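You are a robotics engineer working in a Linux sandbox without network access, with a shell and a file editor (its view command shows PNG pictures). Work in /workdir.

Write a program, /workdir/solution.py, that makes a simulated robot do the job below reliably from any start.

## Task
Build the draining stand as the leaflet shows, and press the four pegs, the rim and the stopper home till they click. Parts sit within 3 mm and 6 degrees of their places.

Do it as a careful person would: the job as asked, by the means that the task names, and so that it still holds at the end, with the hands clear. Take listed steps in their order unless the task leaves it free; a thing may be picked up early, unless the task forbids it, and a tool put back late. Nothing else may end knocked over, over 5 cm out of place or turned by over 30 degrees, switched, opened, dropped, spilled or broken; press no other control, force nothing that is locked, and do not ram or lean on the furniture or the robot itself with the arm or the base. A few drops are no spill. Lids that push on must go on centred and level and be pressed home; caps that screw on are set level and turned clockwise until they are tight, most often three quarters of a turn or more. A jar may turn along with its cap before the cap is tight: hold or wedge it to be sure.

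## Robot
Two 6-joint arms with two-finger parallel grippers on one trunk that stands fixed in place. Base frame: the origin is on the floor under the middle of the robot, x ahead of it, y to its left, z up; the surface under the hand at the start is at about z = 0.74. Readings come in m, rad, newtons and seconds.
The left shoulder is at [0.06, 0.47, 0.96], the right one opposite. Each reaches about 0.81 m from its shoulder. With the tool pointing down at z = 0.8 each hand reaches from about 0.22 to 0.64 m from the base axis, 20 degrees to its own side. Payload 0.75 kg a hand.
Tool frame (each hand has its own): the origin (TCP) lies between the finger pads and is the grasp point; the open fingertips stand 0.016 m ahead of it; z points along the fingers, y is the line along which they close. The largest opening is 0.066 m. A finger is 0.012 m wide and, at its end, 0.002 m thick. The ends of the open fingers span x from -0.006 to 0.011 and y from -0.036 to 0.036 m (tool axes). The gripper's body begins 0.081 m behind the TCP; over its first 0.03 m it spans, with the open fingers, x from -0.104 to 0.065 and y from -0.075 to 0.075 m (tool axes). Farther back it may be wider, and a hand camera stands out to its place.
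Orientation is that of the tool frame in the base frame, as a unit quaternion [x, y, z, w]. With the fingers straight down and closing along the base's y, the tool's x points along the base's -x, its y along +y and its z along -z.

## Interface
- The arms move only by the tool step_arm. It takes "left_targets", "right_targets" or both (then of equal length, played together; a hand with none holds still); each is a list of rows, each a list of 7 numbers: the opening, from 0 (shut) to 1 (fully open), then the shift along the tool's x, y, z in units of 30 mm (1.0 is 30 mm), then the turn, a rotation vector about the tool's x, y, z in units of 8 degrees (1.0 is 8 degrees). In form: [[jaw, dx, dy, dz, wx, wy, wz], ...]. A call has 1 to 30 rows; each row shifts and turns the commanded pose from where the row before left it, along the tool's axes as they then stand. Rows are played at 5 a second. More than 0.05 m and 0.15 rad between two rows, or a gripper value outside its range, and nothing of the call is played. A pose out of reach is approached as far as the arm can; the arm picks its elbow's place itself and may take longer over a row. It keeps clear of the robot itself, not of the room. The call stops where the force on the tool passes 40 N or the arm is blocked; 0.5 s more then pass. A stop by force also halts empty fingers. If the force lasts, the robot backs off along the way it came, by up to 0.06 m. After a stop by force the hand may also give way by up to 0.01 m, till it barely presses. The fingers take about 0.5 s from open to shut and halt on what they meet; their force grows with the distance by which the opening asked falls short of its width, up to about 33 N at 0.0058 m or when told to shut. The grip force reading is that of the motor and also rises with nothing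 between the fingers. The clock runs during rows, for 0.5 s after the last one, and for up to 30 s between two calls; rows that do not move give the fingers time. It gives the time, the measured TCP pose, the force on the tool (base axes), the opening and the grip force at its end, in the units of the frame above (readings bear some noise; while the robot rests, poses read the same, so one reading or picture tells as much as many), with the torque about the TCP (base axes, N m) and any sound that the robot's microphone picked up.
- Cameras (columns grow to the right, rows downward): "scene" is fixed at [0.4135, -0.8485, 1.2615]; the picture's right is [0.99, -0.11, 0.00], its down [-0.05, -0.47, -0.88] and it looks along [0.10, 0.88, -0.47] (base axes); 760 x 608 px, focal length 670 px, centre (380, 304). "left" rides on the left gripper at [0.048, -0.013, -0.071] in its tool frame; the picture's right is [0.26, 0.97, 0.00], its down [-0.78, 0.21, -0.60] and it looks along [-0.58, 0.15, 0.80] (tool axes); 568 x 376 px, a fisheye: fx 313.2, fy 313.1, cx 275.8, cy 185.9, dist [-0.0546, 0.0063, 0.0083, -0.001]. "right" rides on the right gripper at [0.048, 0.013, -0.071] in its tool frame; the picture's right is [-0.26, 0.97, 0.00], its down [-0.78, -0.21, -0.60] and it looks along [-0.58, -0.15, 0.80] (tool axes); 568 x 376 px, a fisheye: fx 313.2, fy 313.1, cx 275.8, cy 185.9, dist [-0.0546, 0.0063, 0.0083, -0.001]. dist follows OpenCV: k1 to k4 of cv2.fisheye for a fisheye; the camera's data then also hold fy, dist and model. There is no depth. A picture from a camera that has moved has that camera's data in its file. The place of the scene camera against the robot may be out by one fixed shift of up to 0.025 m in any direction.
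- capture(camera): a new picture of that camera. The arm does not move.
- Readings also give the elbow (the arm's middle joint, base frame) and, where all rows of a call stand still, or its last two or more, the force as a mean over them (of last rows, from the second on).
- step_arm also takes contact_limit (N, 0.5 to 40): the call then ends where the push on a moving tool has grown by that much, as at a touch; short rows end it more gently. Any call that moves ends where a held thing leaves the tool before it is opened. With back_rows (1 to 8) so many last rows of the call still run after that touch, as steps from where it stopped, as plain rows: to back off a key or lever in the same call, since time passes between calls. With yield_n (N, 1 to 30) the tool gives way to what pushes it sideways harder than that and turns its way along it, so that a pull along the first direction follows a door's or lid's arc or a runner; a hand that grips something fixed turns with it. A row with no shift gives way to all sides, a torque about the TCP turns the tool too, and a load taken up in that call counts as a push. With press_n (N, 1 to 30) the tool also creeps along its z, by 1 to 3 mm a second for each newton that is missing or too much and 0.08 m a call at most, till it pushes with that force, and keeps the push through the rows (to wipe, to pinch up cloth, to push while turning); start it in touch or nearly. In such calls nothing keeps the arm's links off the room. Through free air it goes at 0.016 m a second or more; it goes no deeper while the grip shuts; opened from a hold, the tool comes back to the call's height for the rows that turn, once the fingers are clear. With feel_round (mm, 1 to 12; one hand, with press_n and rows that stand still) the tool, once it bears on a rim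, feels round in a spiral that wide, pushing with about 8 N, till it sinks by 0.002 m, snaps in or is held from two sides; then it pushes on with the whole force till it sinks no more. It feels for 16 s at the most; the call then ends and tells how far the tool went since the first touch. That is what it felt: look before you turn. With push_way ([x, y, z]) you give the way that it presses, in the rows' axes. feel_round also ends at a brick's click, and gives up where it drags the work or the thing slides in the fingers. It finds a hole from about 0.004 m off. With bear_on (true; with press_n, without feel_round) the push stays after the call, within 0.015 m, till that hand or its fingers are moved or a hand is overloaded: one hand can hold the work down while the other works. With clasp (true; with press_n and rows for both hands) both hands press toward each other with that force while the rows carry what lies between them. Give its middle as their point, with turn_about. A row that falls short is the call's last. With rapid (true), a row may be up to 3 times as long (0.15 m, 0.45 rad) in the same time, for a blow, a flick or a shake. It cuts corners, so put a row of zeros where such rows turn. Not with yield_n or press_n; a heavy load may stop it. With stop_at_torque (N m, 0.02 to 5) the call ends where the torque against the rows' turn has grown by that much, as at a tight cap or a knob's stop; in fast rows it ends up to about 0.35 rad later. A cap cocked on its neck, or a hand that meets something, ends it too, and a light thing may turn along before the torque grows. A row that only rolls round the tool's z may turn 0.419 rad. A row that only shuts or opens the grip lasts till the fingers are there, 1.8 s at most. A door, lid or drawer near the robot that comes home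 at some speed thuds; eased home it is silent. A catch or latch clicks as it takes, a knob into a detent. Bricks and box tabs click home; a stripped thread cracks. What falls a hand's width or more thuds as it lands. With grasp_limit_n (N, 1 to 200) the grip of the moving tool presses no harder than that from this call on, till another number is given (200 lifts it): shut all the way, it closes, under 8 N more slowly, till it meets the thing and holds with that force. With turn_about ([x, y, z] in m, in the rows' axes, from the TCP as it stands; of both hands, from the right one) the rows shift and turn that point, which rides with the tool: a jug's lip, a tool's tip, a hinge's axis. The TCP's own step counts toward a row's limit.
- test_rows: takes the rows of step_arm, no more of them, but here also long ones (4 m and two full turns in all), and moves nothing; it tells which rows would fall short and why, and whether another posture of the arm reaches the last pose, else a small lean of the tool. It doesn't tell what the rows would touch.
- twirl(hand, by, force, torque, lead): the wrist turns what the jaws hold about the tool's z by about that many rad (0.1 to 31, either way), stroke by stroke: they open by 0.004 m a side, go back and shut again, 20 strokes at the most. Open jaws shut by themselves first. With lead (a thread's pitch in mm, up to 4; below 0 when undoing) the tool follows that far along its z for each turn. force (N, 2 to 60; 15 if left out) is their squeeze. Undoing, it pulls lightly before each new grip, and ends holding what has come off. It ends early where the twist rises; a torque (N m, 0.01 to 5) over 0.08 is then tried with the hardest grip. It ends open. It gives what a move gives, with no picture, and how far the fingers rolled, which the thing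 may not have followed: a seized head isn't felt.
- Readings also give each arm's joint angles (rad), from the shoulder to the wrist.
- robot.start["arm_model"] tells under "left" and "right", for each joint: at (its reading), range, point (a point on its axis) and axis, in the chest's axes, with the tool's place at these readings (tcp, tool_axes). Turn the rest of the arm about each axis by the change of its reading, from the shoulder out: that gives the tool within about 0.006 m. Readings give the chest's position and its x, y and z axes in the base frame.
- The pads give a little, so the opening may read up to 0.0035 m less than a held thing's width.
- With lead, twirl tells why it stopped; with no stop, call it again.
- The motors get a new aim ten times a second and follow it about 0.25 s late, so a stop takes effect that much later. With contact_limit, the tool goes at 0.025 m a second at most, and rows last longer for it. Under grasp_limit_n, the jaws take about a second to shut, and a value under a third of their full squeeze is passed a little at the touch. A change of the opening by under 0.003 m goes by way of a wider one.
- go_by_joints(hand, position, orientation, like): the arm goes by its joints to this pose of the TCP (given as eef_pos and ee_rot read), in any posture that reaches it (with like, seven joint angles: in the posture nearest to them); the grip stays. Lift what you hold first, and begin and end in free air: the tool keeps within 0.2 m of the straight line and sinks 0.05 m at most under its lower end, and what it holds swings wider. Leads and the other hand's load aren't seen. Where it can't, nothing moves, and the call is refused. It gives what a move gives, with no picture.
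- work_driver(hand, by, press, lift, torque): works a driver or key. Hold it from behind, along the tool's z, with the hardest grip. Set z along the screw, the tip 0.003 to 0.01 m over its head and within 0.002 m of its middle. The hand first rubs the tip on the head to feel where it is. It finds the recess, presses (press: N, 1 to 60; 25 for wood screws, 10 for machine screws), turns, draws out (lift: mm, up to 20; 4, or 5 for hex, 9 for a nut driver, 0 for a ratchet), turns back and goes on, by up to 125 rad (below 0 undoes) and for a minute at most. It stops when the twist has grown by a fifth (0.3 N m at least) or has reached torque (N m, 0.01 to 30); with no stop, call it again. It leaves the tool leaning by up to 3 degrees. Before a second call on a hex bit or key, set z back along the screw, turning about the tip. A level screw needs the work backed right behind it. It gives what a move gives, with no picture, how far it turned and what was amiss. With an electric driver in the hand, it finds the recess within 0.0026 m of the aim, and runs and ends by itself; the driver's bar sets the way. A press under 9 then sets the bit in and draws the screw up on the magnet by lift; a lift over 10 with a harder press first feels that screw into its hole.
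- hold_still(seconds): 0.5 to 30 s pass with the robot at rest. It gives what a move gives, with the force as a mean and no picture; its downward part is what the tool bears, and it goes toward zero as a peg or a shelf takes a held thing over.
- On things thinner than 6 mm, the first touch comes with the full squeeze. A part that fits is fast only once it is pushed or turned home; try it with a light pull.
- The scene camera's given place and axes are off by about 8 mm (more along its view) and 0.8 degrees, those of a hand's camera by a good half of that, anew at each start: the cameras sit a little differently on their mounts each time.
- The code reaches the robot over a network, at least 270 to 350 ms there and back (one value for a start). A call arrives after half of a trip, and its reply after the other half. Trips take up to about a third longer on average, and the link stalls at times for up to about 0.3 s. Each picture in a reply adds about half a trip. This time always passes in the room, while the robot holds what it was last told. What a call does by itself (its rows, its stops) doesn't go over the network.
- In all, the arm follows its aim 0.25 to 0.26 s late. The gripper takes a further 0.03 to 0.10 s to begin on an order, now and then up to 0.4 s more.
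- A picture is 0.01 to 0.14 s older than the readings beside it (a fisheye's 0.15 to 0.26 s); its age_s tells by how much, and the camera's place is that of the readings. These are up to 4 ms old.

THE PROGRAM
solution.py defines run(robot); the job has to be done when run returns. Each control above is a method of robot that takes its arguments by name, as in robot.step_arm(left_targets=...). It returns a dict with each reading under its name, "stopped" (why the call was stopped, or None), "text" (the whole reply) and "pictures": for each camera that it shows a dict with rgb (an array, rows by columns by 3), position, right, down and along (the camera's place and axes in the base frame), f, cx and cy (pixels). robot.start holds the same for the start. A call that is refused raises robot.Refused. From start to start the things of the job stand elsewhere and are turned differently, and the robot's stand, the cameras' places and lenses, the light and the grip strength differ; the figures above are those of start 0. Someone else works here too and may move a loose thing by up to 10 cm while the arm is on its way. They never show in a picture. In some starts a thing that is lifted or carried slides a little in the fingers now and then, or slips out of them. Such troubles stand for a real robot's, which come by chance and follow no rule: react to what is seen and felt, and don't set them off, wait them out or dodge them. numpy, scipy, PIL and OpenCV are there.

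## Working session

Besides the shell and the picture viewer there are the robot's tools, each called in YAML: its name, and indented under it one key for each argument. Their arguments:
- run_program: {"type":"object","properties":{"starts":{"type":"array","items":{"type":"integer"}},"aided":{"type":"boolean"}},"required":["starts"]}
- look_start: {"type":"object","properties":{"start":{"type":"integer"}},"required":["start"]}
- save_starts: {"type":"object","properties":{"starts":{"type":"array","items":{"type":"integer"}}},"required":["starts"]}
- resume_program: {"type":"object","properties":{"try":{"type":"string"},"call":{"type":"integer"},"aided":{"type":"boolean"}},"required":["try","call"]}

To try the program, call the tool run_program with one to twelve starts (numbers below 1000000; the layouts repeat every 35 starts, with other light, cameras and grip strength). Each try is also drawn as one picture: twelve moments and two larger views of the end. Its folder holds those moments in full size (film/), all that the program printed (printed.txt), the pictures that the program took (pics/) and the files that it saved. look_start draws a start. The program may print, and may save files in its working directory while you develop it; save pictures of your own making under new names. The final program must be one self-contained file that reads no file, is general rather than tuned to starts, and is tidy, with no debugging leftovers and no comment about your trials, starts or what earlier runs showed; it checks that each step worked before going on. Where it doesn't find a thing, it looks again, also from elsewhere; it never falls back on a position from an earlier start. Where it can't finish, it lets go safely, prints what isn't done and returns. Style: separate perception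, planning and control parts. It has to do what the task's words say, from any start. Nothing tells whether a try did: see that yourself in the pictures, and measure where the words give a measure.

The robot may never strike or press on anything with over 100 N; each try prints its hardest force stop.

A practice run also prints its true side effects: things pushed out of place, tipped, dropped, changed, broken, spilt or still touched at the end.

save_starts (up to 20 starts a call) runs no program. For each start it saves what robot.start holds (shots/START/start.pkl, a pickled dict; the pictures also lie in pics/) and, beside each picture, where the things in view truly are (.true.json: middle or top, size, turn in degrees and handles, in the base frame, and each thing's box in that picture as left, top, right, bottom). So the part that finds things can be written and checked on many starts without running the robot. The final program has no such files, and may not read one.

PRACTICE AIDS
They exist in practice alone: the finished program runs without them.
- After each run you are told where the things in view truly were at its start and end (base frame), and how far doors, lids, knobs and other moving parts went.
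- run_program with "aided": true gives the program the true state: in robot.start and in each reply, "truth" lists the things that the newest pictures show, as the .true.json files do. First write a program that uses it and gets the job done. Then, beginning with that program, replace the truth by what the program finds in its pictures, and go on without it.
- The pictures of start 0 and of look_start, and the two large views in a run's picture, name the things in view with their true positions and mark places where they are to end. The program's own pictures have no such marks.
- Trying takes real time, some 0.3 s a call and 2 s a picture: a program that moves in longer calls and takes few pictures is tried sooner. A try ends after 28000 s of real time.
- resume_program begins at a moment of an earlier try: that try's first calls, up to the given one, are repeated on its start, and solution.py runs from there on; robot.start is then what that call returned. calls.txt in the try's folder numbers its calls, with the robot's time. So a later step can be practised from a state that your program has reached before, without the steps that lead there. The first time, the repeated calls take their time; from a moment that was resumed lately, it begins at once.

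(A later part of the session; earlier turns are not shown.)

run_program:
  starts: [341,337,222,228,233,235,236,237]

```text
start 341: the program ran to its end; ended at 605 s after 246 calls; force stops 0; side effects: none; picture: runs/031_start341/film.png
truly, at the start (base frame, m): draining base middle [0.525, 0.015, 0.763], turned -90.0 degrees; plate rail middle [0.343, 0.314, 0.761], turned 91.0 degrees; plate rail middle [0.464, 0.288, 0.761], turned 88.0 degrees; peg bar middle [0.37, 0.015, 0.762], turned -90.0 degrees; plate hoop middle [0.55, 0.385, 0.802], turned -90.0 degrees; plate hoop middle [0.55, 0.349, 0.802], turned -90.0 degrees; plate hoop middle [0.55, 0.313, 0.802], turned -90.0 degrees; plate hoop middle [0.55, 0.277, 0.802], turned -90.0 degrees; plate hoop middle [0.55, 0.241, 0.802], turned -90.0 degrees; plate hoop middle [0.55, 0.205, 0.802], turned -90.0 degrees; drain grid middle [0.431, -0.402, 0.751], turned -140.0 degrees; cutlery sleeve middle [0.471, -0.284, 0.794], turned -5.0 degrees; glass peg middle [0.585, -0.197, 0.806], turned -90.0 degrees; glass peg middle [0.585, -0.242, 0.806], turned -90.0 degrees; glass peg middle [0.585, -0.287, 0.806], turned -90.0 degrees; glass peg middle [0.585, -0.332, 0.806], turned -90.0 degrees
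truly, at the end (base frame, m): draining base middle [0.48, 0.02, 0.763], turned -89.0 degrees; plate rail middle [0.551, 0.055, 0.769], turned 91.0 degrees; plate rail middle [0.481, 0.054, 0.769], turned 91.0 degrees; peg bar middle [0.44, 0.465, 0.75], turned 0.0 degrees; plate hoop middle [0.515, 0.125, 0.806], turned 91.0 degrees; plate hoop middle [0.515, 0.097, 0.806], turned -89.0 degrees; plate hoop middle [0.515, 0.069, 0.806], turned -89.0 degrees; plate hoop middle [0.517, -0.016, 0.806], turned -90.0 degrees; plate hoop middle [0.517, 0.012, 0.806], turned -89.0 degrees; plate hoop middle [0.516, 0.04, 0.806], turned -89.0 degrees; drain grid middle [0.431, -0.402, 0.751], turned -140.0 degrees; cutlery sleeve middle [0.471, -0.284, 0.794], turned -5.0 degrees; glass peg middle [0.585, -0.198, 0.806], turned -90.0 degrees; glass peg middle [0.585, -0.243, 0.806], turned -90.0 degrees; glass peg middle [0.585, -0.288, 0.806], turned -90.0 degrees; glass peg middle [0.585, -0.333, 0.806], turned -90.0 degrees
Setback: the hoop cannot be put in as it is held.
Setback: INJECT put down.

start 337: the program ran to its end; ended at 515 s after 223 calls; force stops 0; side effects: none; picture: runs/031_start337/film.png
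truly, at the start (base frame, m): draining base middle [0.525, 0.015, 0.763], turned -90.0 degrees; plate rail middle [0.365, 0.28, 0.761], turned -90.0 degrees; plate rail middle [0.455, 0.278, 0.761], turned 84.0 degrees; peg bar middle [0.374, -0.004, 0.762], turned -78.0 degrees; plate hoop middle [0.55, 0.385, 0.802], turned -90.0 degrees; plate hoop middle [0.55, 0.349, 0.802], turned -90.0 degrees; plate hoop middle [0.55, 0.313, 0.802], turned -90.0 degrees; plate hoop middle [0.55, 0.277, 0.802], turned -90.0 degrees; plate hoop middle [0.55, 0.241, 0.802], turned -90.0 degrees; plate hoop middle [0.55, 0.205, 0.802], turned -90.0 degrees; drain grid middle [0.453, -0.197, 0.756], turned 47.0 degrees; cutlery sleeve middle [0.668, -0.315, 0.782], turned -19.0 degrees; glass peg middle [0.585, -0.198, 0.806], turned -90.0 degrees; glass peg middle [0.585, -0.243, 0.806], turned -90.0 degrees; glass peg middle [0.585, -0.288, 0.806], turned -90.0 degrees; glass peg middle [0.585, -0.333, 0.806], turned -90.0 degrees
truly, at the end (base frame, m): draining base middle [0.434, 0.02, 0.763], turned -89.0 degrees; plate rail middle [0.435, 0.054, 0.769], turned -89.0 degrees; plate rail middle [0.505, 0.055, 0.769], turned -89.0 degrees; peg bar middle [0.44, 0.464, 0.75], turned 0.0 degrees; plate hoop middle [0.469, 0.125, 0.806], turned -89.0 degrees; plate hoop middle [0.469, 0.096, 0.806], turned -89.0 degrees; plate hoop middle [0.47, 0.068, 0.806], turned -89.0 degrees; plate hoop middle [0.47, 0.04, 0.806], turned -89.0 degrees; plate hoop middle [0.47, 0.012, 0.806], turned -89.0 degrees; plate hoop middle [0.471, -0.016, 0.806], turned -89.0 degrees; drain grid middle [0.453, -0.197, 0.756], turned 47.0 degrees; cutlery sleeve middle [0.668, -0.315, 0.782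], turned -19.0 degrees; glass peg middle [0.585, -0.198, 0.806], turned -90.0 degrees; glass peg middle [0.585, -0.243, 0.806], turned -90.0 degrees; glass peg middle [0.585, -0.288, 0.806], turned -90.0 degrees; glass peg middle [0.585, -0.333, 0.806], turned -90.0 degrees

start 222: the program ran to its end; ended at 552 s after 231 calls; force stops 0; side effects: none; picture: runs/031_start222/film.png
truly, at the start (base frame, m): draining base middle [0.525, 0.015, 0.763], turned -90.0 degrees; plate rail middle [0.463, 0.45, 0.749], turned 176.0 degrees; plate rail middle [0.42, 0.28, 0.761], turned -90.0 degrees; peg bar middle [0.37, 0.015, 0.762], turned -90.0 degrees; plate hoop middle [0.55, 0.385, 0.802], turned -90.0 degrees; plate hoop middle [0.55, 0.349, 0.802], turned -90.0 degrees; plate hoop middle [0.55, 0.313, 0.802], turned -90.0 degrees; plate hoop middle [0.55, 0.277, 0.802], turned -90.0 degrees; plate hoop middle [0.55, 0.241, 0.802], turned -90.0 degrees; plate hoop middle [0.55, 0.205, 0.802], turned -90.0 degrees; drain grid middle [0.499, -0.176, 0.756], turned -23.0 degrees; cutlery sleeve middle [0.385, -0.458, 0.768], turned 177.0 degrees; glass peg middle [0.585, -0.197, 0.806], turned -90.0 degrees; glass peg middle [0.585, -0.242, 0.806], turned -90.0 degrees; glass peg middle [0.585, -0.287, 0.806], turned -90.0 degrees; glass peg middle [0.585, -0.332, 0.806], turned -90.0 degrees
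truly, at the end (base frame, m): draining base middle [0.481, 0.02, 0.763], turned -89.0 degrees; plate rail middle [0.482, 0.055, 0.769], turned -89.0 degrees; plate rail middle [0.552, 0.056, 0.769], turned -89.0 degrees; peg bar middle [0.361, 0.289, 0.762], turned -90.0 degrees; plate hoop middle [0.516, 0.125, 0.806], turned 91.0 degrees; plate hoop middle [0.516, 0.097, 0.806], turned -89.0 degrees; plate hoop middle [0.517, 0.069, 0.806], turned -89.0 degrees; plate hoop middle [0.517, 0.041, 0.806], turned -89.0 degrees; plate hoop middle [0.518, -0.015, 0.806], turned -89.0 degrees; plate hoop middle [0.518, 0.013, 0.806], turned -89.0 degrees; drain grid middle [0.499, -0.176, 0.756], turned -23.0 degrees; cutlery sleeve middle [0.385, -0.458, 0.768], turned 177.0 degrees; glass peg middle [0.585, -0.197, 0.806], turned -90.0 degrees; glass peg middle [0.585, -0.242, 0.806], turned -90.0 degrees; glass peg middle [0.585, -0.287, 0.806], turned -90.0 degrees; glass peg middle [0.585, -0.332, 0.806], turned -90.0 degrees
Setback: the hoop cannot be put in as it is held.

start 228: the program ran to its end; ended at 432 s after 197 calls; force stops 0; side effects: none; picture: runs/031_start228/film.png
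truly, at the start (base frame, m): draining base middle [0.53, 0.126, 0.763], turned -89.0 degrees; plate rail middle [0.352, 0.305, 0.761], turned 107.0 degrees; plate rail middle [0.443, 0.444, 0.761], turned -93.0 degrees; peg bar middle [0.346, 0.061, 0.762], turned 100.0 degrees; plate hoop middle [0.547, 0.496, 0.802], turned -89.0 degrees; plate hoop middle [0.548, 0.46, 0.802], turned -89.0 degrees; plate hoop middle [0.549, 0.424, 0.802], turned -89.0 degrees; plate hoop middle [0.55, 0.388, 0.802], turned -89.0 degrees; plate hoop middle [0.55, 0.352, 0.802], turned -89.0 degrees; plate hoop middle [0.551, 0.316, 0.802], turned -89.0 degrees; drain grid middle [0.413, -0.13, 0.756], turned 83.0 degrees; cutlery sleeve middle [0.514, -0.336, 0.768], turned -4.0 degrees; glass peg middle [0.594, -0.086, 0.806], turned -89.0 degrees; glass peg middle [0.595, -0.131, 0.806], turned -89.0 degrees; glass peg middle [0.596, -0.176, 0.806], turned -89.0 degrees; glass peg middle [0.597, -0.221, 0.806], turned -89.0 degrees
truly, at the end (base frame, m): draining base middle [0.53, 0.126, 0.763], turned -89.0 degrees; plate rail middle [0.601, 0.161, 0.769], turned -89.0 degrees; plate rail middle [0.531, 0.16, 0.769], turned -89.0 degrees; peg bar middle [0.346, 0.061, 0.762], turned 100.0 degrees; plate hoop middle [0.564, 0.23, 0.806], turned -89.0 degrees; plate hoop middle [0.565, 0.202, 0.806], turned -89.0 degrees; plate hoop middle [0.566, 0.174, 0.806], turned -89.0 degrees; plate hoop middle [0.566, 0.146, 0.806], turned -89.0 degrees; plate hoop middle [0.567, 0.118, 0.806], turned -89.0 degrees; plate hoop middle [0.567, 0.09, 0.806], turned -89.0 degrees; drain grid middle [0.413, -0.13, 0.756], turned 83.0 degrees; cutlery sleeve middle [0.514, -0.336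, 0.768], turned -4.0 degrees; glass peg middle [0.594, -0.086, 0.806], turned -89.0 degrees; glass peg middle [0.595, -0.131, 0.806], turned -89.0 degrees; glass peg middle [0.596, -0.176, 0.806], turned -89.0 degrees; glass peg middle [0.597, -0.221, 0.806], turned -89.0 degrees

start 233: the program ran to its end; ended at 588 s after 247 calls; force stops 0; side effects: none; picture: runs/031_start233/film.png
truly, at the start (base frame, m): draining base middle [0.526, 0.049, 0.763], turned -90.0 degrees; plate rail middle [0.343, 0.404, 0.761], turned -80.0 degrees; plate rail middle [0.419, 0.313, 0.761], turned -90.0 degrees; peg bar middle [0.371, 0.048, 0.762], turned -90.0 degrees; plate hoop middle [0.548, 0.419, 0.802], turned -90.0 degrees; plate hoop middle [0.549, 0.383, 0.802], turned -90.0 degrees; plate hoop middle [0.549, 0.347, 0.802], turned -90.0 degrees; plate hoop middle [0.549, 0.311, 0.802], turned -90.0 degrees; plate hoop middle [0.549, 0.275, 0.802], turned -90.0 degrees; plate hoop middle [0.55, 0.239, 0.802], turned -90.0 degrees; drain grid middle [0.703, -0.228, 0.744], turned 145.0 degrees; cutlery sleeve middle [0.512, -0.197, 0.794], turned -78.0 degrees; glass peg middle [0.588, -0.163, 0.806], turned -90.0 degrees; glass peg middle [0.588, -0.208, 0.806], turned -90.0 degrees; glass peg middle [0.589, -0.253, 0.806], turned -90.0 degrees; glass peg middle [0.589, -0.298, 0.806], turned -90.0 degrees
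truly, at the end (base frame, m): draining base middle [0.526, 0.049, 0.763], turned -89.0 degrees; plate rail middle [0.598, 0.084, 0.769], turned -90.0 degrees; plate rail middle [0.528, 0.084, 0.769], turned -89.0 degrees; peg bar middle [0.371, 0.048, 0.762], turned -90.0 degrees; plate hoop middle [0.562, 0.154, 0.806], turned -90.0 degrees; plate hoop middle [0.562, 0.126, 0.806], turned -89.0 degrees; plate hoop middle [0.563, 0.098, 0.806], turned -90.0 degrees; plate hoop middle [0.563, 0.07, 0.806], turned 90.0 degrees; plate hoop middle [0.564, 0.014, 0.806], turned -90.0 degrees; plate hoop middle [0.563, 0.042, 0.806], turned -89.0 degrees; drain grid middle [0.703, -0.228, 0.744], turned 145.0 degrees; cutlery sleeve middle [0.512, -0.197, 0.794], turned -78.0 degrees; glass peg middle [0.588, -0.163, 0.806], turned -90.0 degrees; glass peg middle [0.588, -0.208, 0.806], turned -90.0 degrees; glass peg middle [0.589, -0.253, 0.806], turned -90.0 degrees; glass peg middle [0.589, -0.298, 0.806], turned -90.0 degrees
Setback: the rail does not enter its seat.
Setback: the hoop cannot be put in as it is held.
Setback: INJECT put down.

start 235: the program ran to its end; ended at 532 s after 224 calls; force stops 0; side effects: none; picture: runs/031_start235/film.png
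truly, at the start (base frame, m): draining base middle [0.525, 0.015, 0.763], turned -90.0 degrees; plate rail middle [0.34, 0.315, 0.761], turned -108.0 degrees; plate rail middle [0.421, 0.319, 0.761], turned 91.0 degrees; peg bar middle [0.329, -0.08, 0.762], turned 88.0 degrees; plate hoop middle [0.55, 0.385, 0.802], turned -90.0 degrees; plate hoop middle [0.55, 0.349, 0.802], turned -90.0 degrees; plate hoop middle [0.55, 0.313, 0.802], turned -90.0 degrees; plate hoop middle [0.55, 0.277, 0.802], turned -90.0 degrees; plate hoop middle [0.55, 0.241, 0.802], turned -90.0 degrees; plate hoop middle [0.55, 0.205, 0.802], turned -90.0 degrees; drain grid middle [0.713, -0.241, 0.744], turned -99.0 degrees; cutlery sleeve middle [0.587, -0.431, 0.782], turned 102.0 degrees; glass peg middle [0.585, -0.197, 0.806], turned -90.0 degrees; glass peg middle [0.585, -0.242, 0.806], turned -90.0 degrees; glass peg middle [0.585, -0.287, 0.806], turned -90.0 degrees; glass peg middle [0.585, -0.332, 0.806], turned -90.0 degrees
truly, at the end (base frame, m): draining base middle [0.473, -0.006, 0.763], turned -90.0 degrees; plate rail middle [0.474, 0.028, 0.769], turned 90.0 degrees; plate rail middle [0.544, 0.028, 0.769], turned 90.0 degrees; peg bar middle [0.329, -0.08, 0.762], turned 88.0 degrees; plate hoop middle [0.509, 0.098, 0.806], turned -90.0 degrees; plate hoop middle [0.509, 0.07, 0.806], turned -90.0 degrees; plate hoop middle [0.51, 0.042, 0.806], turned -90.0 degrees; plate hoop middle [0.51, -0.042, 0.806], turned -90.0 degrees; plate hoop middle [0.51, -0.014, 0.806], turned -90.0 degrees; plate hoop middle [0.51, 0.014, 0.806], turned -90.0 degrees; drain grid middle [0.713, -0.241, 0.744], turned -99.0 degrees; cutlery sleeve middle [0.587, -0.431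, 0.782], turned 102.0 degrees; glass peg middle [0.585, -0.197, 0.806], turned -90.0 degrees; glass peg middle [0.585, -0.242, 0.806], turned -90.0 degrees; glass peg middle [0.585, -0.287, 0.806], turned -90.0 degrees; glass peg middle [0.585, -0.332, 0.806], turned -90.0 degrees
Setback: the rail cannot be put in as it is held.
Setback: the hoop cannot be put in as it is held.

start 236: the program ran to its end; ended at 540 s after 232 calls; force stops 0; side effects: none; picture: runs/031_start236/film.png
truly, at the start (base frame, m): draining base middle [0.525, 0.015, 0.763], turned -90.0 degrees; plate rail middle [0.343, 0.314, 0.761], turned 91.0 degrees; plate rail middle [0.464, 0.288, 0.761], turned 88.0 degrees; peg bar middle [0.37, 0.015, 0.762], turned -90.0 degrees; plate hoop middle [0.55, 0.385, 0.802], turned -90.0 degrees; plate hoop middle [0.55, 0.349, 0.802], turned -90.0 degrees; plate hoop middle [0.55, 0.313, 0.802], turned -90.0 degrees; plate hoop middle [0.55, 0.277, 0.802], turned -90.0 degrees; plate hoop middle [0.55, 0.241, 0.802], turned -90.0 degrees; plate hoop middle [0.55, 0.205, 0.802], turned -90.0 degrees; drain grid middle [0.431, -0.402, 0.751], turned -140.0 degrees; cutlery sleeve middle [0.471, -0.284, 0.794], turned -5.0 degrees; glass peg middle [0.585, -0.197, 0.806], turned -90.0 degrees; glass peg middle [0.585, -0.242, 0.806], turned -90.0 degrees; glass peg middle [0.585, -0.287, 0.806], turned -90.0 degrees; glass peg middle [0.585, -0.332, 0.806], turned -90.0 degrees
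truly, at the end (base frame, m): draining base middle [0.48, 0.02, 0.763], turned -89.0 degrees; plate rail middle [0.552, 0.055, 0.769], turned 91.0 degrees; plate rail middle [0.482, 0.054, 0.769], turned 91.0 degrees; peg bar middle [0.438, 0.463, 0.75], turned 0.0 degrees; plate hoop middle [0.515, 0.125, 0.806], turned 91.0 degrees; plate hoop middle [0.516, 0.096, 0.806], turned -89.0 degrees; plate hoop middle [0.517, 0.068, 0.806], turned -89.0 degrees; plate hoop middle [0.518, -0.016, 0.806], turned -89.0 degrees; plate hoop middle [0.517, 0.012, 0.806], turned -89.0 degrees; plate hoop middle [0.517, 0.04, 0.806], turned -89.0 degrees; drain grid middle [0.431, -0.402, 0.751], turned -140.0 degrees; cutlery sleeve middle [0.471, -0.284, 0.794], turned -5.0 degrees; glass peg middle [0.585, -0.198, 0.806], turned -90.0 degrees; glass peg middle [0.585, -0.243, 0.806], turned -90.0 degrees; glass peg middle [0.585, -0.288, 0.806], turned -90.0 degrees; glass peg middle [0.585, -0.333, 0.806], turned -90.0 degrees
Setback: the hoop cannot be put in as it is held.

start 237: the program ran to its end; ended at 650 s after 270 calls; force stops 0; side effects: none; picture: runs/031_start237/film.png
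truly, at the start (base frame, m): draining base middle [0.578, 0.018, 0.763], turned -89.0 degrees; plate rail middle [0.411, 0.278, 0.761], turned -89.0 degrees; plate rail middle [0.512, 0.335, 0.761], turned 97.0 degrees; peg bar middle [0.382, -0.021, 0.762], turned 82.0 degrees; plate hoop middle [0.593, 0.388, 0.802], turned -89.0 degrees; plate hoop middle [0.594, 0.352, 0.802], turned -89.0 degrees; plate hoop middle [0.595, 0.316, 0.802], turned -89.0 degrees; plate hoop middle [0.596, 0.28, 0.802], turned -89.0 degrees; plate hoop middle [0.597, 0.244, 0.802], turned -89.0 degrees; plate hoop middle [0.598, 0.208, 0.802], turned -89.0 degrees; drain grid middle [0.439, -0.17, 0.756], turned -9.0 degrees; cutlery sleeve middle [0.68, -0.413, 0.788], turned -176.0 degrees; glass peg middle [0.644, -0.193, 0.806], turned -89.0 degrees; glass peg middle [0.645, -0.238, 0.806], turned -89.0 degrees; glass peg middle [0.646, -0.283, 0.806], turned -89.0 degrees; glass peg middle [0.647, -0.328, 0.806], turned -89.0 degrees
truly, at the end (base frame, m): draining base middle [0.486, 0.023, 0.763], turned -87.0 degrees; plate rail middle [0.556, 0.06, 0.769], turned -87.0 degrees; plate rail middle [0.486, 0.057, 0.769], turned 93.0 degrees; peg bar middle [0.48, 0.49, 0.75], turned 0.0 degrees; plate hoop middle [0.517, 0.129, 0.806], turned -87.0 degrees; plate hoop middle [0.518, 0.101, 0.806], turned -87.0 degrees; plate hoop middle [0.52, 0.072, 0.806], turned -87.0 degrees; plate hoop middle [0.521, 0.044, 0.806], turned 93.0 degrees; plate hoop middle [0.524, -0.012, 0.806], turned -87.0 degrees; plate hoop middle [0.523, 0.016, 0.806], turned -87.0 degrees; drain grid middle [0.439, -0.17, 0.756], turned -9.0 degrees; cutlery sleeve middle [0.68, -0.413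, 0.788], turned -176.0 degrees; glass peg middle [0.644, -0.193, 0.806], turned -89.0 degrees; glass peg middle [0.645, -0.238, 0.806], turned -89.0 degrees; glass peg middle [0.646, -0.283, 0.806], turned -89.0 degrees; glass peg middle [0.647, -0.328, 0.806], turned -89.0 degrees
Setback: the rail slipped out of the fingers.
Setback: the hoop cannot be put in as it is held.
Setback: INJECT put down.
```

```bash
cd /workdir; for d in runs/031*; do echo "== $d: $(grep -h "over \[.*'hoop'\]" $d/say.txt | sed 's/.*tilt [0-9.]* //; s/F .*//' | tr '\n' '|') pecks $(grep -c pecked $d/say.txt)"; grep -hE "INJECT|OTHER|SETBACK|set down|found hoop|MOVED hoop|aside hoop" $d/say.txt | cut -c1-150; done
```

```text
== runs/031_start222: l0.83 r0.99 |l1.00 r0.97 |l0.71 r0.99 |l0.99 r1.00 |l1.00 r0.99 |l0.94 r1.00 | pecks 9
43    set down at [361.45 290.5  762.  ] drop 0 unrest 0
104 INJECT tilt span 0.610
111 SETBACK the hoop cannot be put in as it is held
111 OTHER SEAT
== runs/031_start228: l0.65 r1.00 |l0.79 r0.73 |l0.90 r0.93 |l0.83 r0.97 |l0.96 r0.99 |l0.97 r0.99 | pecks 8
77 INJECT tilt span 0.571
156    MOVED hoop holder [-0.15  2.49 -0.    0.   -0.    0.06] 265 0.82 -> 293 0.91
== runs/031_start233: l0.95 r0.96 |l1.00 r0.96 |l0.93 r0.99 |l0.65 r0.98 |l0.90 r1.00 |l0.76 r0.79 |l0.69 r0.95 | pecks 12
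61 SETBACK the rail does not enter its seat
62 OTHER SEAT
97 INJECT tilt span 0.598
105 SETBACK the hoop cannot be put in as it is held
105 OTHER SEAT
157 SETBACK INJECT put down
157    set down at [431.33 272.78 797.38] drop 0 unrest 89
228    MOVED hoop [-0.39  0.98 -1.04  0.93 -0.23 -1.21] 35 0.61 -> 41 0.73
== runs/031_start235: l0.86 r0.98 |l1.00 r0.94 |l1.00 r0.96 |l0.71 r0.96 |l0.99 r0.94 |l0.97 r0.95 | pecks 8
56 SETBACK the rail cannot be put in as it is held
103 INJECT tilt span 0.610
110 SETBACK the hoop cannot be put in as it is held
110 OTHER SEAT
== runs/031_start236: l0.89 r0.98 |l0.94 r0.96 |l0.92 r0.94 |l0.79 r1.00 |l0.77 r0.98 |l0.94 r0.97 | pecks 9
41    set down at [440.18 468.25 750.  ] drop 0 unrest 0
108 INJECT tilt span 0.610
115 SETBACK the hoop cannot be put in as it is held
115 OTHER SEAT
== runs/031_start237: l0.90 r0.98 |l0.99 r0.99 |l0.81 r0.99 |l0.74 r0.98 |l0.79 r1.00 |l0.81 r0.97 |l0.95 r0.98 | pecks 9
41    set down at [474.74 490.95 750.  ] drop 0 unrest 0
66 SETBACK the rail slipped out of the fingers
123 INJECT tilt span 0.610
130 SETBACK the hoop cannot be put in as it is held
130 OTHER SEAT
178 SETBACK INJECT put down
178    set down at [481.85 267.12 797.66] drop 0 unrest 88
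253    MOVED hoop [-0.57 -0.32 -2.45 -0.29  0.78 -0.49] 60 0.72 -> 68 0.81
== runs/031_start337: l1.00 r0.95 |l0.78 r1.00 |l0.77 r0.98 |l0.93 r0.98 |l0.96 r1.00 |l1.00 r0.98 | pecks 9
41    set down at [434.55 465.76 750.  ] drop 0 unrest 0
105 INJECT tilt span 0.582
== runs/031_start341: l0.88 r0.97 |l0.95 r0.95 |l1.00 r0.98 |l0.94 r0.97 |l1.00 r0.96 |l1.00 r0.99 |l1.00 r0.98 | pecks 10
41    set down at [439.92 468.5  750.  ] drop 0 unrest 0
100 INJECT tilt span 0.610
107 SETBACK the hoop cannot be put in as it is held
107 OTHER SEAT
151 SETBACK INJECT put down
151    set down at [440.74 243.21 797.16] drop 0 unrest 89
```

View /workdir/runs/031_start341/film.png

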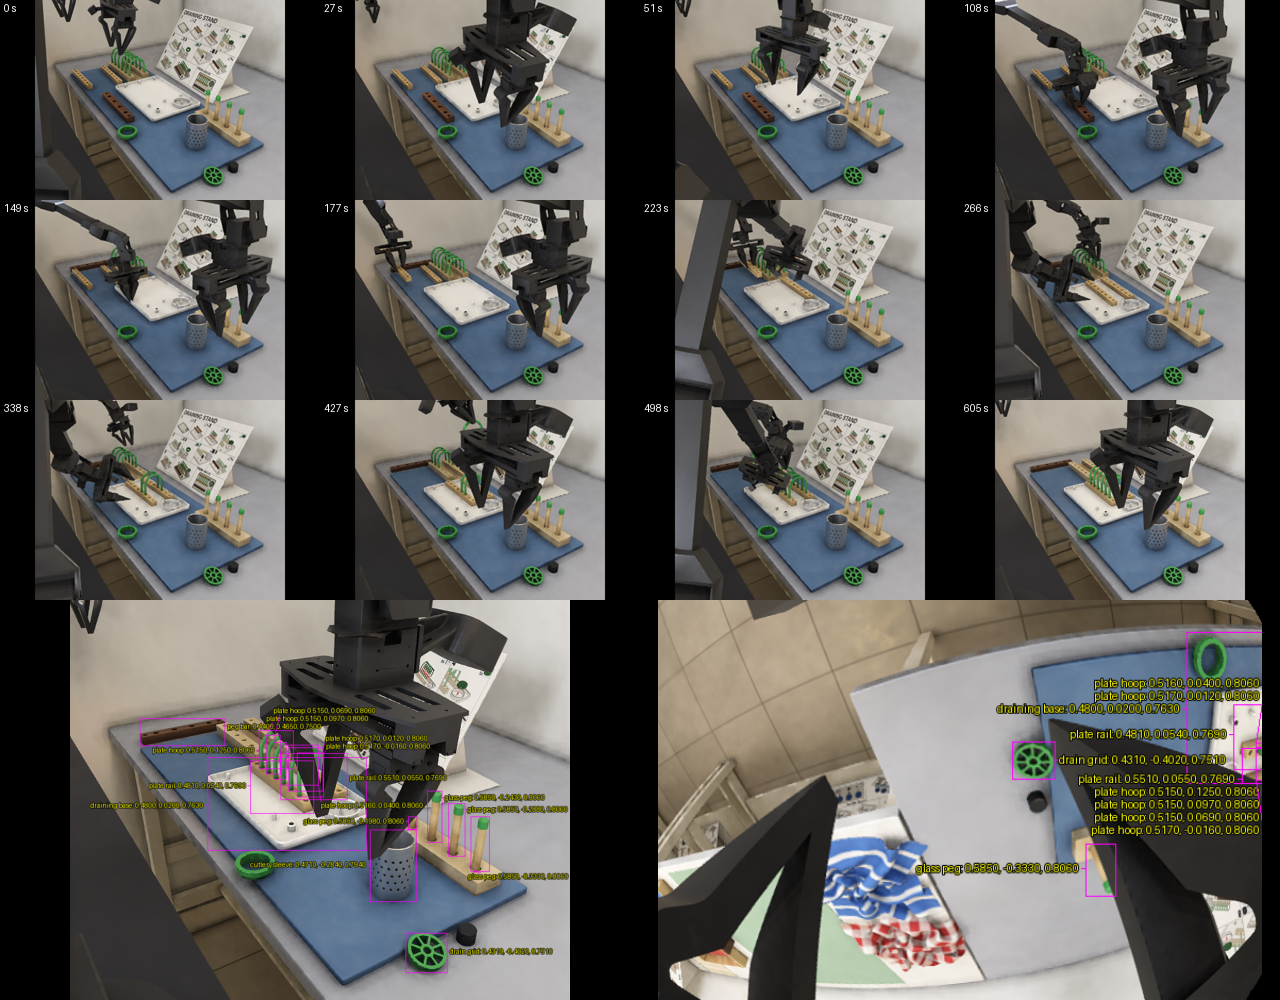

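```bash
cd /workdir && sed -n '/checkpoint rail/,/checkpoint hoop/p' runs/031_start235/say.txt | head -50 | cut -c1-170; echo; sed -n '/checkpoint rail/,/checkpoint hoop/p' runs/031_start233/say.txt | head -60 | cut -c1-170
```

```text
34 == checkpoint rail real 198 cpu 40
34 base shift [-48.81   0.     0.  ]
34  grip base left cost 0.7 (0, -97.5, 12.5) lean 10 gap 21
38    settle [ 0.81 -0.22 -0.1 ]
39    gripped 3.5 of 4
44    hauled [489.2   20.17 752.13] -89.1
44  grip rail left cost 1.6 (0, 0, np.float64(10.0)) lean 40 gap 39
49    settle [-1.01 -0.04 -0.22]
50    gripped 21.3 of 22.0
52    held 0.93 gap 21.3
53    watch 0.02 -> 0.65
56    MOVED base [ 22.94 -31.37   0.    -0.     0.    -0.59] 6 0.02 -> 262 0.96
56    over ['base', 'rail']: miss 33.68 h 29.5 tilt 0.4 l0.93 r0.91 F [-8.6  5.6 -0.7] gap 21.3
56 SETBACK the rail cannot be put in as it is held
56 base shift [-41.1   0.    0. ]
57  grip base right cost 0.7 (0, -97.5, 12.5) lean 10 gap 21
62    settle [-0.53  0.31 -1.04]
63    gripped 3.6 of 4
68    hauled [476.81  -7.4  752.21] -90.1
69    watch 0.01 -> 0.74
72    over ['base', 'rail']: miss 1.55 h 26.5 tilt 0.3 l0.87 r0.87 F [ 3.  -2.1 -1.3] gap 21.3
73    settle [-1.09  0.02  0.22 -0.42  0.01  0.55]
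74    settle [ 0.69 -0.68  0.16  0.22 -0.68 -0.36]
75    settle [-0.64  0.61 -2.46 -0.52  0.61 -2.12]
75    aligned: miss 0.88 h 14.9 tilt 0.1  F [ 19.4 -12.   -4. ] gap 21.3
76    pecked: miss 1.08 h 8.7 tilt 0.1  F [10.3 -5.   0.1] gap 21.3
77    press 3: miss 0.53 h 0.9 tilt 0.3  F [ 4.9 -2.9 10.1] gap 21.3
81    left True False rel [-34.05  71.38   7.32]: miss 0.65 h 0.7 tilt 0.2 l0.87 r0.98 
81 == checkpoint rail real 445 cpu 49
81  grip rail left cost 0.5 (0, 0, np.float64(10.0)) lean 20 gap 39
85    settle [-1.07  0.32 -0.62]
86    gripped 21.2 of 22.0
88    held 0.86 gap 21.2
91    watch 0.00 -> 0.75
94    over ['base', 'rail']: miss 1.00 h 26.9 tilt 0.3 l0.77 r0.80 F [ 3.1 -1.9  0.6] gap 21.2
95    settle [-2.59  0.68 -3.34 -2.69  0.68 -4.04]
96    settle [-0.89  0.12  0.95 -0.59  0.12  0.83]
97    settle [ 0.86 -0.64  0.84  0.74 -0.64  1.24]
97    aligned: miss 1.07 h 18.2 tilt 0.3  F [-8.6  7.1 -0.2] gap 21.2
98    pecked: miss 0.87 h 7.1 tilt 0.3  F [ 3.4 -2.5  0.7] gap 21.2
99    press 3: miss 0.10 h 0.8 tilt 0.1  F [-7.1  5.7  9.5] gap 21.2
103    left True False rel [-33.83   1.58   7.47]: miss 0.53 h 1.3 tilt 1.4 l0.87 r0.95 
103 == checkpoint hoop real 537 cpu 52

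34 == checkpoint rail real 199 cpu 39
34 base shift [-0.  0.  0.]
34  grip rail left cost 2.0 (0, 0, np.float64(10.0)) lean 40 gap 39
38    settle [-0.28 -0.22  0.11]
39    gripped 21.4 of 22.0
41    held 0.70 gap 21.4
42    watch 0.00 -> 0.71
45    MOVED base [-3.36 -0.04  0.01 -0.    0.   -0.13] 38 0.33 -> 49 0.42
45    over ['rail']: miss 2.98 h 29.3 tilt 0.4 l0.63 r0.81 F [-16.3   8.   -0.4] gap 21.4
46    watch 0.00 -> 0.29
49    settle [ 0.24  0.19 -0.63  0.69  0.19 -0.48]
49    aligned: miss 0.72 h 16.5 tilt 0.1  F [11.9 -4.8 -1.8] gap 21.4
50    pecked: miss 2.01 h 13.3 tilt 0.4  F [-21.5  10.2   2.2] gap 21.4
52    settle [-1.02 -1.03  0.87 -0.7  -1.02  1.02]
53    settle [ 2.01 -1.03  6.05  2.21 -1.03  5.15]
54    settle [ 0.93  0.72 -1.76 -0.05  0.71 -1.  ]
54    aligned: miss 1.17 h 16.0 tilt 0.2  F [-13.3   5.9   0.8] gap 21.4
55    pecked: miss 2.18 h 11.0 tilt 0.5  F [11.7 -5.3  0.1] gap 21.4
57    settle [1.12 0.17 6.18 1.13 0.17 5.52]
58    settle [-0.87  1.73 -3.14 -0.78  1.73 -2.09]
59    settle [ 1.13  0.46 -1.67  0.65  0.46 -1.81]
59    aligned: miss 1.22 h 15.3 tilt 0.1  F [19.1 -8.  -4.6] gap 21.4
60    pecked: miss 2.50 h 12.0 tilt 0.6  F [-19.9   8.8   2.1] gap 21.4
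61 SETBACK the rail does not enter its seat
62 OTHER SEAT
64    watch 0.00 -> 0.73
67    over ['base', 'rail']: miss 1.46 h 28.4 tilt 0.6 l0.88 r0.97 F [ 5.  -2.6 -2.9] gap 21.4
68    settle [-0.56  0.77 -2.33  0.05  0.78 -1.8 ]
69    settle [ 0.35 -0.94  1.32  0.08 -0.94  1.03]
70    settle [-1.31  0.14 -1.02 -0.5   0.15 -0.75]
70    aligned: miss 1.31 h 16.3 tilt 0.1  F [-6.8  4.   0.1] gap 21.4
71    pecked: miss 0.74 h 7.9 tilt 0.3  F [-1.8  1.3 -0.2] gap 21.4
72    press 3: miss 0.75 h 0.1 tilt 0.1  F [-8.2  4.9 12.8] gap 21.4
76    left True False rel [-33.9    2.14   7.12]: miss 0.54 h 0.6 tilt 0.4 l0.80 r0.99 
76 == checkpoint rail real 396 cpu 46
76  grip rail left cost 2.2 (0, 0, np.float64(10.0)) lean 40 gap 39
80    settle [-1.46 -0.35  0.26]
81    settle [-0.73 -0.35 -0.43]
82    gripped 21.1 of 22.0
84    held 0.66 gap 21.1
85    watch 0.20 -> 0.78
88    over ['base', 'rail']: miss 3.74 h 28.5 tilt 0.4 l0.58 r0.79 F [-1.5  1.7 -0.3] gap 21.1
89    settle [ 2.07 -0.95  4.7   1.54 -0.96  4.14]
90    settle [-1.02  0.4  -3.92 -0.87  0.4  -2.86]
91    settle [ 0.42 -0.08 -0.53  0.19 -0.08 -0.66]
91    aligned: miss 0.42 h 16.5 tilt 0.2  F [-7.2  3.1 -2.5] gap 21.1
92    pecked: miss 0.76 h 9.0 tilt 0.1  F [-25.7  12.1   2.7] gap 21.1
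93    press 3: miss 1.18 h -0.4 tilt 0.1  F [-0.6  1.2 12.1] gap 21.1
97    left True False rel [-34.29  71.92   6.96]: miss 0.40 h 0.3 tilt 0.8 l0.73 r0.88 
97 == checkpoint hoop real 500 cpu 56
```

```bash
cd /workdir && for s in 341 233 237; do sed -n '/INJECT put down/,/left True/p' runs/031_start$s/say.txt | head -24 | cut -c1-170; echo; done
```

```text
151 SETBACK INJECT put down
151    set down at [440.74 243.21 797.16] drop 0 unrest 89
158  grip hoop left cost 1.2 (0, 0, 86) lean 34 gap 25
162    settle [ 0.52 -0.18 -1.36]
163    gripped 7.1 of 8
165    held 0.87 gap 7.1
169    watch 0.00 -> 0.82
172    over ['base', 'hoop']: miss 4.46 h 30.5 tilt 2.1 l0.94 r0.97 F [  9.4 -10.1   1.7] gap 7.0
173    settle [ 2.24 -1.38  6.48  2.24 -1.21  6.95]
174    settle [ 0.19  0.48 -0.49  0.19  0.5  -0.46]
174    aligned: miss 0.53 h 20.0 tilt 0.1  F [-9.6 12.3 -1.2] gap 7.0
175    pecked: miss 2.15 h 15.8 tilt 0.5  F [-8.2 11.4 -0.2] gap 7.1
177    settle [ 0.72 -0.04 -0.22  0.72 -0.26 -0.12]
177    aligned: miss 1.00 h 20.4 tilt 0.1  F [  7.3 -10.1  -1.1] gap 7.1
178    pecked: miss 1.26 h 11.4 tilt 0.2  F [-7.6 10.  -1.3] gap 7.0
179    press 3: miss 0.61 h 0.4 tilt 0.4  F [ 4.4 -6.2 11.7] gap 7.0
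183    left True False rel [36.   36.46  7.51]: miss 0.63 h 0.2 tilt 0.4 l0.86 r1.00 

157 SETBACK INJECT put down
157    set down at [431.33 272.78 797.38] drop 0 unrest 89
164  grip hoop left cost 0.5 (0, 0, 86) lean 29 gap 25
168    settle [ 0.12 -0.48  0.27]
169    gripped 6.9 of 8
171    held 0.73 gap 6.9
174    watch 0.00 -> 0.58
177    over ['base', 'hoop']: miss 0.48 h 32.6 tilt 1.2 l0.65 r0.98 F [ 7.  -7.2  1.2] gap 6.9
178    settle [-1.2   1.05 -0.65 -1.2   1.05 -0.37]
179    settle [ 0.78 -0.55  2.07  0.78 -0.61  1.94]
180    settle [ 0.96 -1.69  2.37  0.96 -1.55  2.06]
180    aligned: miss 1.94 h 22.9 tilt 0.4  F [ 12.9 -14.6   0.2] gap 6.9
181    pecked: miss 0.61 h 11.6 tilt 0.1  F [-1.6  1.8  1.2] gap 6.9
182    press 3: miss 1.08 h -0.6 tilt 0.2  F [ 7.5 -8.9 12.4] gap 6.9
186    left True False rel [-19.85  35.44   7.37]: miss 1.56 h 0.7 tilt 1.6 l0.87 r0.99 

178 SETBACK INJECT put down
178    set down at [481.85 267.12 797.66] drop 0 unrest 88
185  grip hoop left cost 0.5 (0, 0, 86) lean 29 gap 25
190    settle [-2.9  -0.68 -0.97]
191    settle [-1.56 -0.71 -0.83]
192    settle [-0.51  0.59 -0.65]
193    gripped 6.8 of 8
195    held 0.83 gap 6.8
199    watch 0.00 -> 0.53
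202    over ['base', 'hoop']: miss 0.37 h 31.8 tilt 0.8 l0.74 r0.98 F [-4.4  4.5 -1.8] gap 6.8
203    settle [ 2.18  2.38 -0.38  2.19  2.21 -0.39]
204    settle [ 0.18  0.76 -0.53  0.18  0.67 -0.41]
205    settle [-0.01 -0.2  -0.11 -0.01 -0.15 -0.  ]
205    aligned: miss 0.20 h 20.5 tilt 0.2  F [-4.8  6.4 -1.9] gap 6.8
206    pecked: miss 0.36 h 10.1 tilt 0.2  F [ 5.8 -6.7  0.8] gap 6.8
207    press 3: miss 0.50 h -0.5 tilt 0.1  F [-0.2  0.2 11.7] gap 6.8
211    left True False rel [-20.09  36.73   7.74]: miss 0.37 h 0.5 tilt 0.4 l0.82 r1.00 
```

```bash
cd /workdir && for s in 341 233 237; do grep -hE "grip hoop|set down|checkpoint|found" runs/031_start$s/say.txt | tail -14 | cut -c1-130; ls runs/031_start$s/ov | awk '{n=substr($1,1,4)+0; if(n>150&&n<215) printf "%s ",$1}'; echo; done; python - <<'E'
import cv2,numpy as np,glob
fs=[f for f in sorted(glob.glob('/workdir/runs/031_start341/ov/*.jpg')) if 152<=int(f[-9:-5])<=166][:4]+['/workdir/runs/031_start233/ov/0044l.jpg','/workdir/runs/031_start233/ov/0045r.jpg']
print(fs)
ims=[cv2.imread(f) for f in fs]
cv2.imwrite('/workdir/v/u7.jpg',np.vstack([np.hstack(ims[i:i+2]) for i in range(0,len(ims)-1,2)]))
E
```

```text
100  grip hoop left cost 1.6 (0, 0, 86) lean 21 gap 25
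122 == checkpoint hoop real 605 cpu 58
122  grip hoop left cost 1.0 (0, 0, 86) lean 27 gap 25
139 == checkpoint hoop real 695 cpu 64
139  grip hoop left cost 1.5 (0, 0, 86) lean 27 gap 25
151    set down at [440.74 243.21 797.16] drop 0 unrest 89
158  grip hoop left cost 1.2 (0, 0, 86) lean 34 gap 25
183 == checkpoint hoop real 953 cpu 79
183  grip hoop left cost 0.4 (0, 0, 86) lean 20 gap 25
204 == checkpoint hoop real 1042 cpu 82
204  grip hoop left cost 0.2 (0, 0, 86) lean 20 gap 25
222 == checkpoint hoop real 1116 cpu 84
222  grip hoop left cost 0.1 (0, 0, 86) lean 10 gap 25
246 == checkpoint  real 1225 cpu 89
0151r.jpg 0153l.jpg 0160l.jpg 0165l.jpg 0171l.jpg 0172r.jpg 0182l.jpg 0183r.jpg 0186l.jpg 0191l.jpg 0194l.jpg 0195r.jpg 0203l.jpg 0204r.jpg 0206l.jpg 0211l.jpg 0213l.jpg 0214r.jpg 
97  grip hoop left cost 1.7 (0, 0, 86) lean 46 gap 25
119 == checkpoint hoop real 612 cpu 59
119  grip hoop left cost 2.2 (0, 0, 86) lean 34 gap 25
146 == checkpoint hoop real 746 cpu 65
146  grip hoop left cost 1.0 (0, 0, 86) lean 27 gap 25
157    set down at [431.33 272.78 797.38] drop 0 unrest 89
164  grip hoop left cost 0.5 (0, 0, 86) lean 29 gap 25
186 == checkpoint hoop real 931 cpu 74
186  grip hoop left cost 0.6 (0, 0, 86) lean 20 gap 25
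206 == checkpoint hoop real 1021 cpu 76
206  grip hoop left cost 0.3 (0, 0, 86) lean 20 gap 25
226 == checkpoint hoop real 1107 cpu 79
226  grip hoop left cost 0.2 (0, 0, 86) lean 20 gap 25
247 == checkpoint  real 1195 cpu 81
0153l.jpg 0156l.jpg 0157r.jpg 0159l.jpg 0166l.jpg 0171l.jpg 0176l.jpg 0177r.jpg 0185l.jpg 0186r.jpg 0189l.jpg 0194l.jpg 0196l.jpg 0197r.jpg 0205l.jpg 0206r.jpg 0208l.jpg 0213l.jpg 
123  grip hoop left cost 1.5 (0, 0, 86) lean 22 gap 25
144 == checkpoint hoop real 673 cpu 56
144  grip hoop left cost 1.6 (0, 0, 86) lean 27 gap 25
163 == checkpoint hoop real 774 cpu 60
163  grip hoop left cost 0.6 (0, 0, 86) lean 30 gap 25
178    set down at [481.85 267.12 797.66] drop 0 unrest 88
185  grip hoop left cost 0.5 (0, 0, 86) lean 29 gap 25
211 == checkpoint hoop real 991 cpu 70
211  grip hoop left cost 0.4 (0, 0, 86) lean 20 gap 25
231 == checkpoint hoop real 1070 cpu 72
231  grip hoop left cost 0.2 (0, 0, 86) lean 20 gap 25
251 == checkpoint hoop real 1145 cpu 75
251  grip hoop left cost 0.1 (0, 0, 86) lean 10 gap 25
270 == checkpoint  real 1226 cpu 77
0151l.jpg 0155l.jpg 0156r.jpg 0162l.jpg 0163r.jpg 0166l.jpg 0173l.jpg 0177l.jpg 0178r.jpg 0180l.jpg 0188l.jpg 0195l.jpg 0201l.jpg 0202r.jpg 0210l.jpg 0211r.jpg 0214l.jpg 
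['/workdir/runs/031_start341/ov/0153l.jpg', '/workdir/runs/031_start341/ov/0160l.jpg', '/workdir/runs/031_start341/ov/0165l.jpg', '/workdir/runs/031_start233/ov/0044l.jpg', '/workdir/runs/031_start233/ov/0045r.jpg']
```

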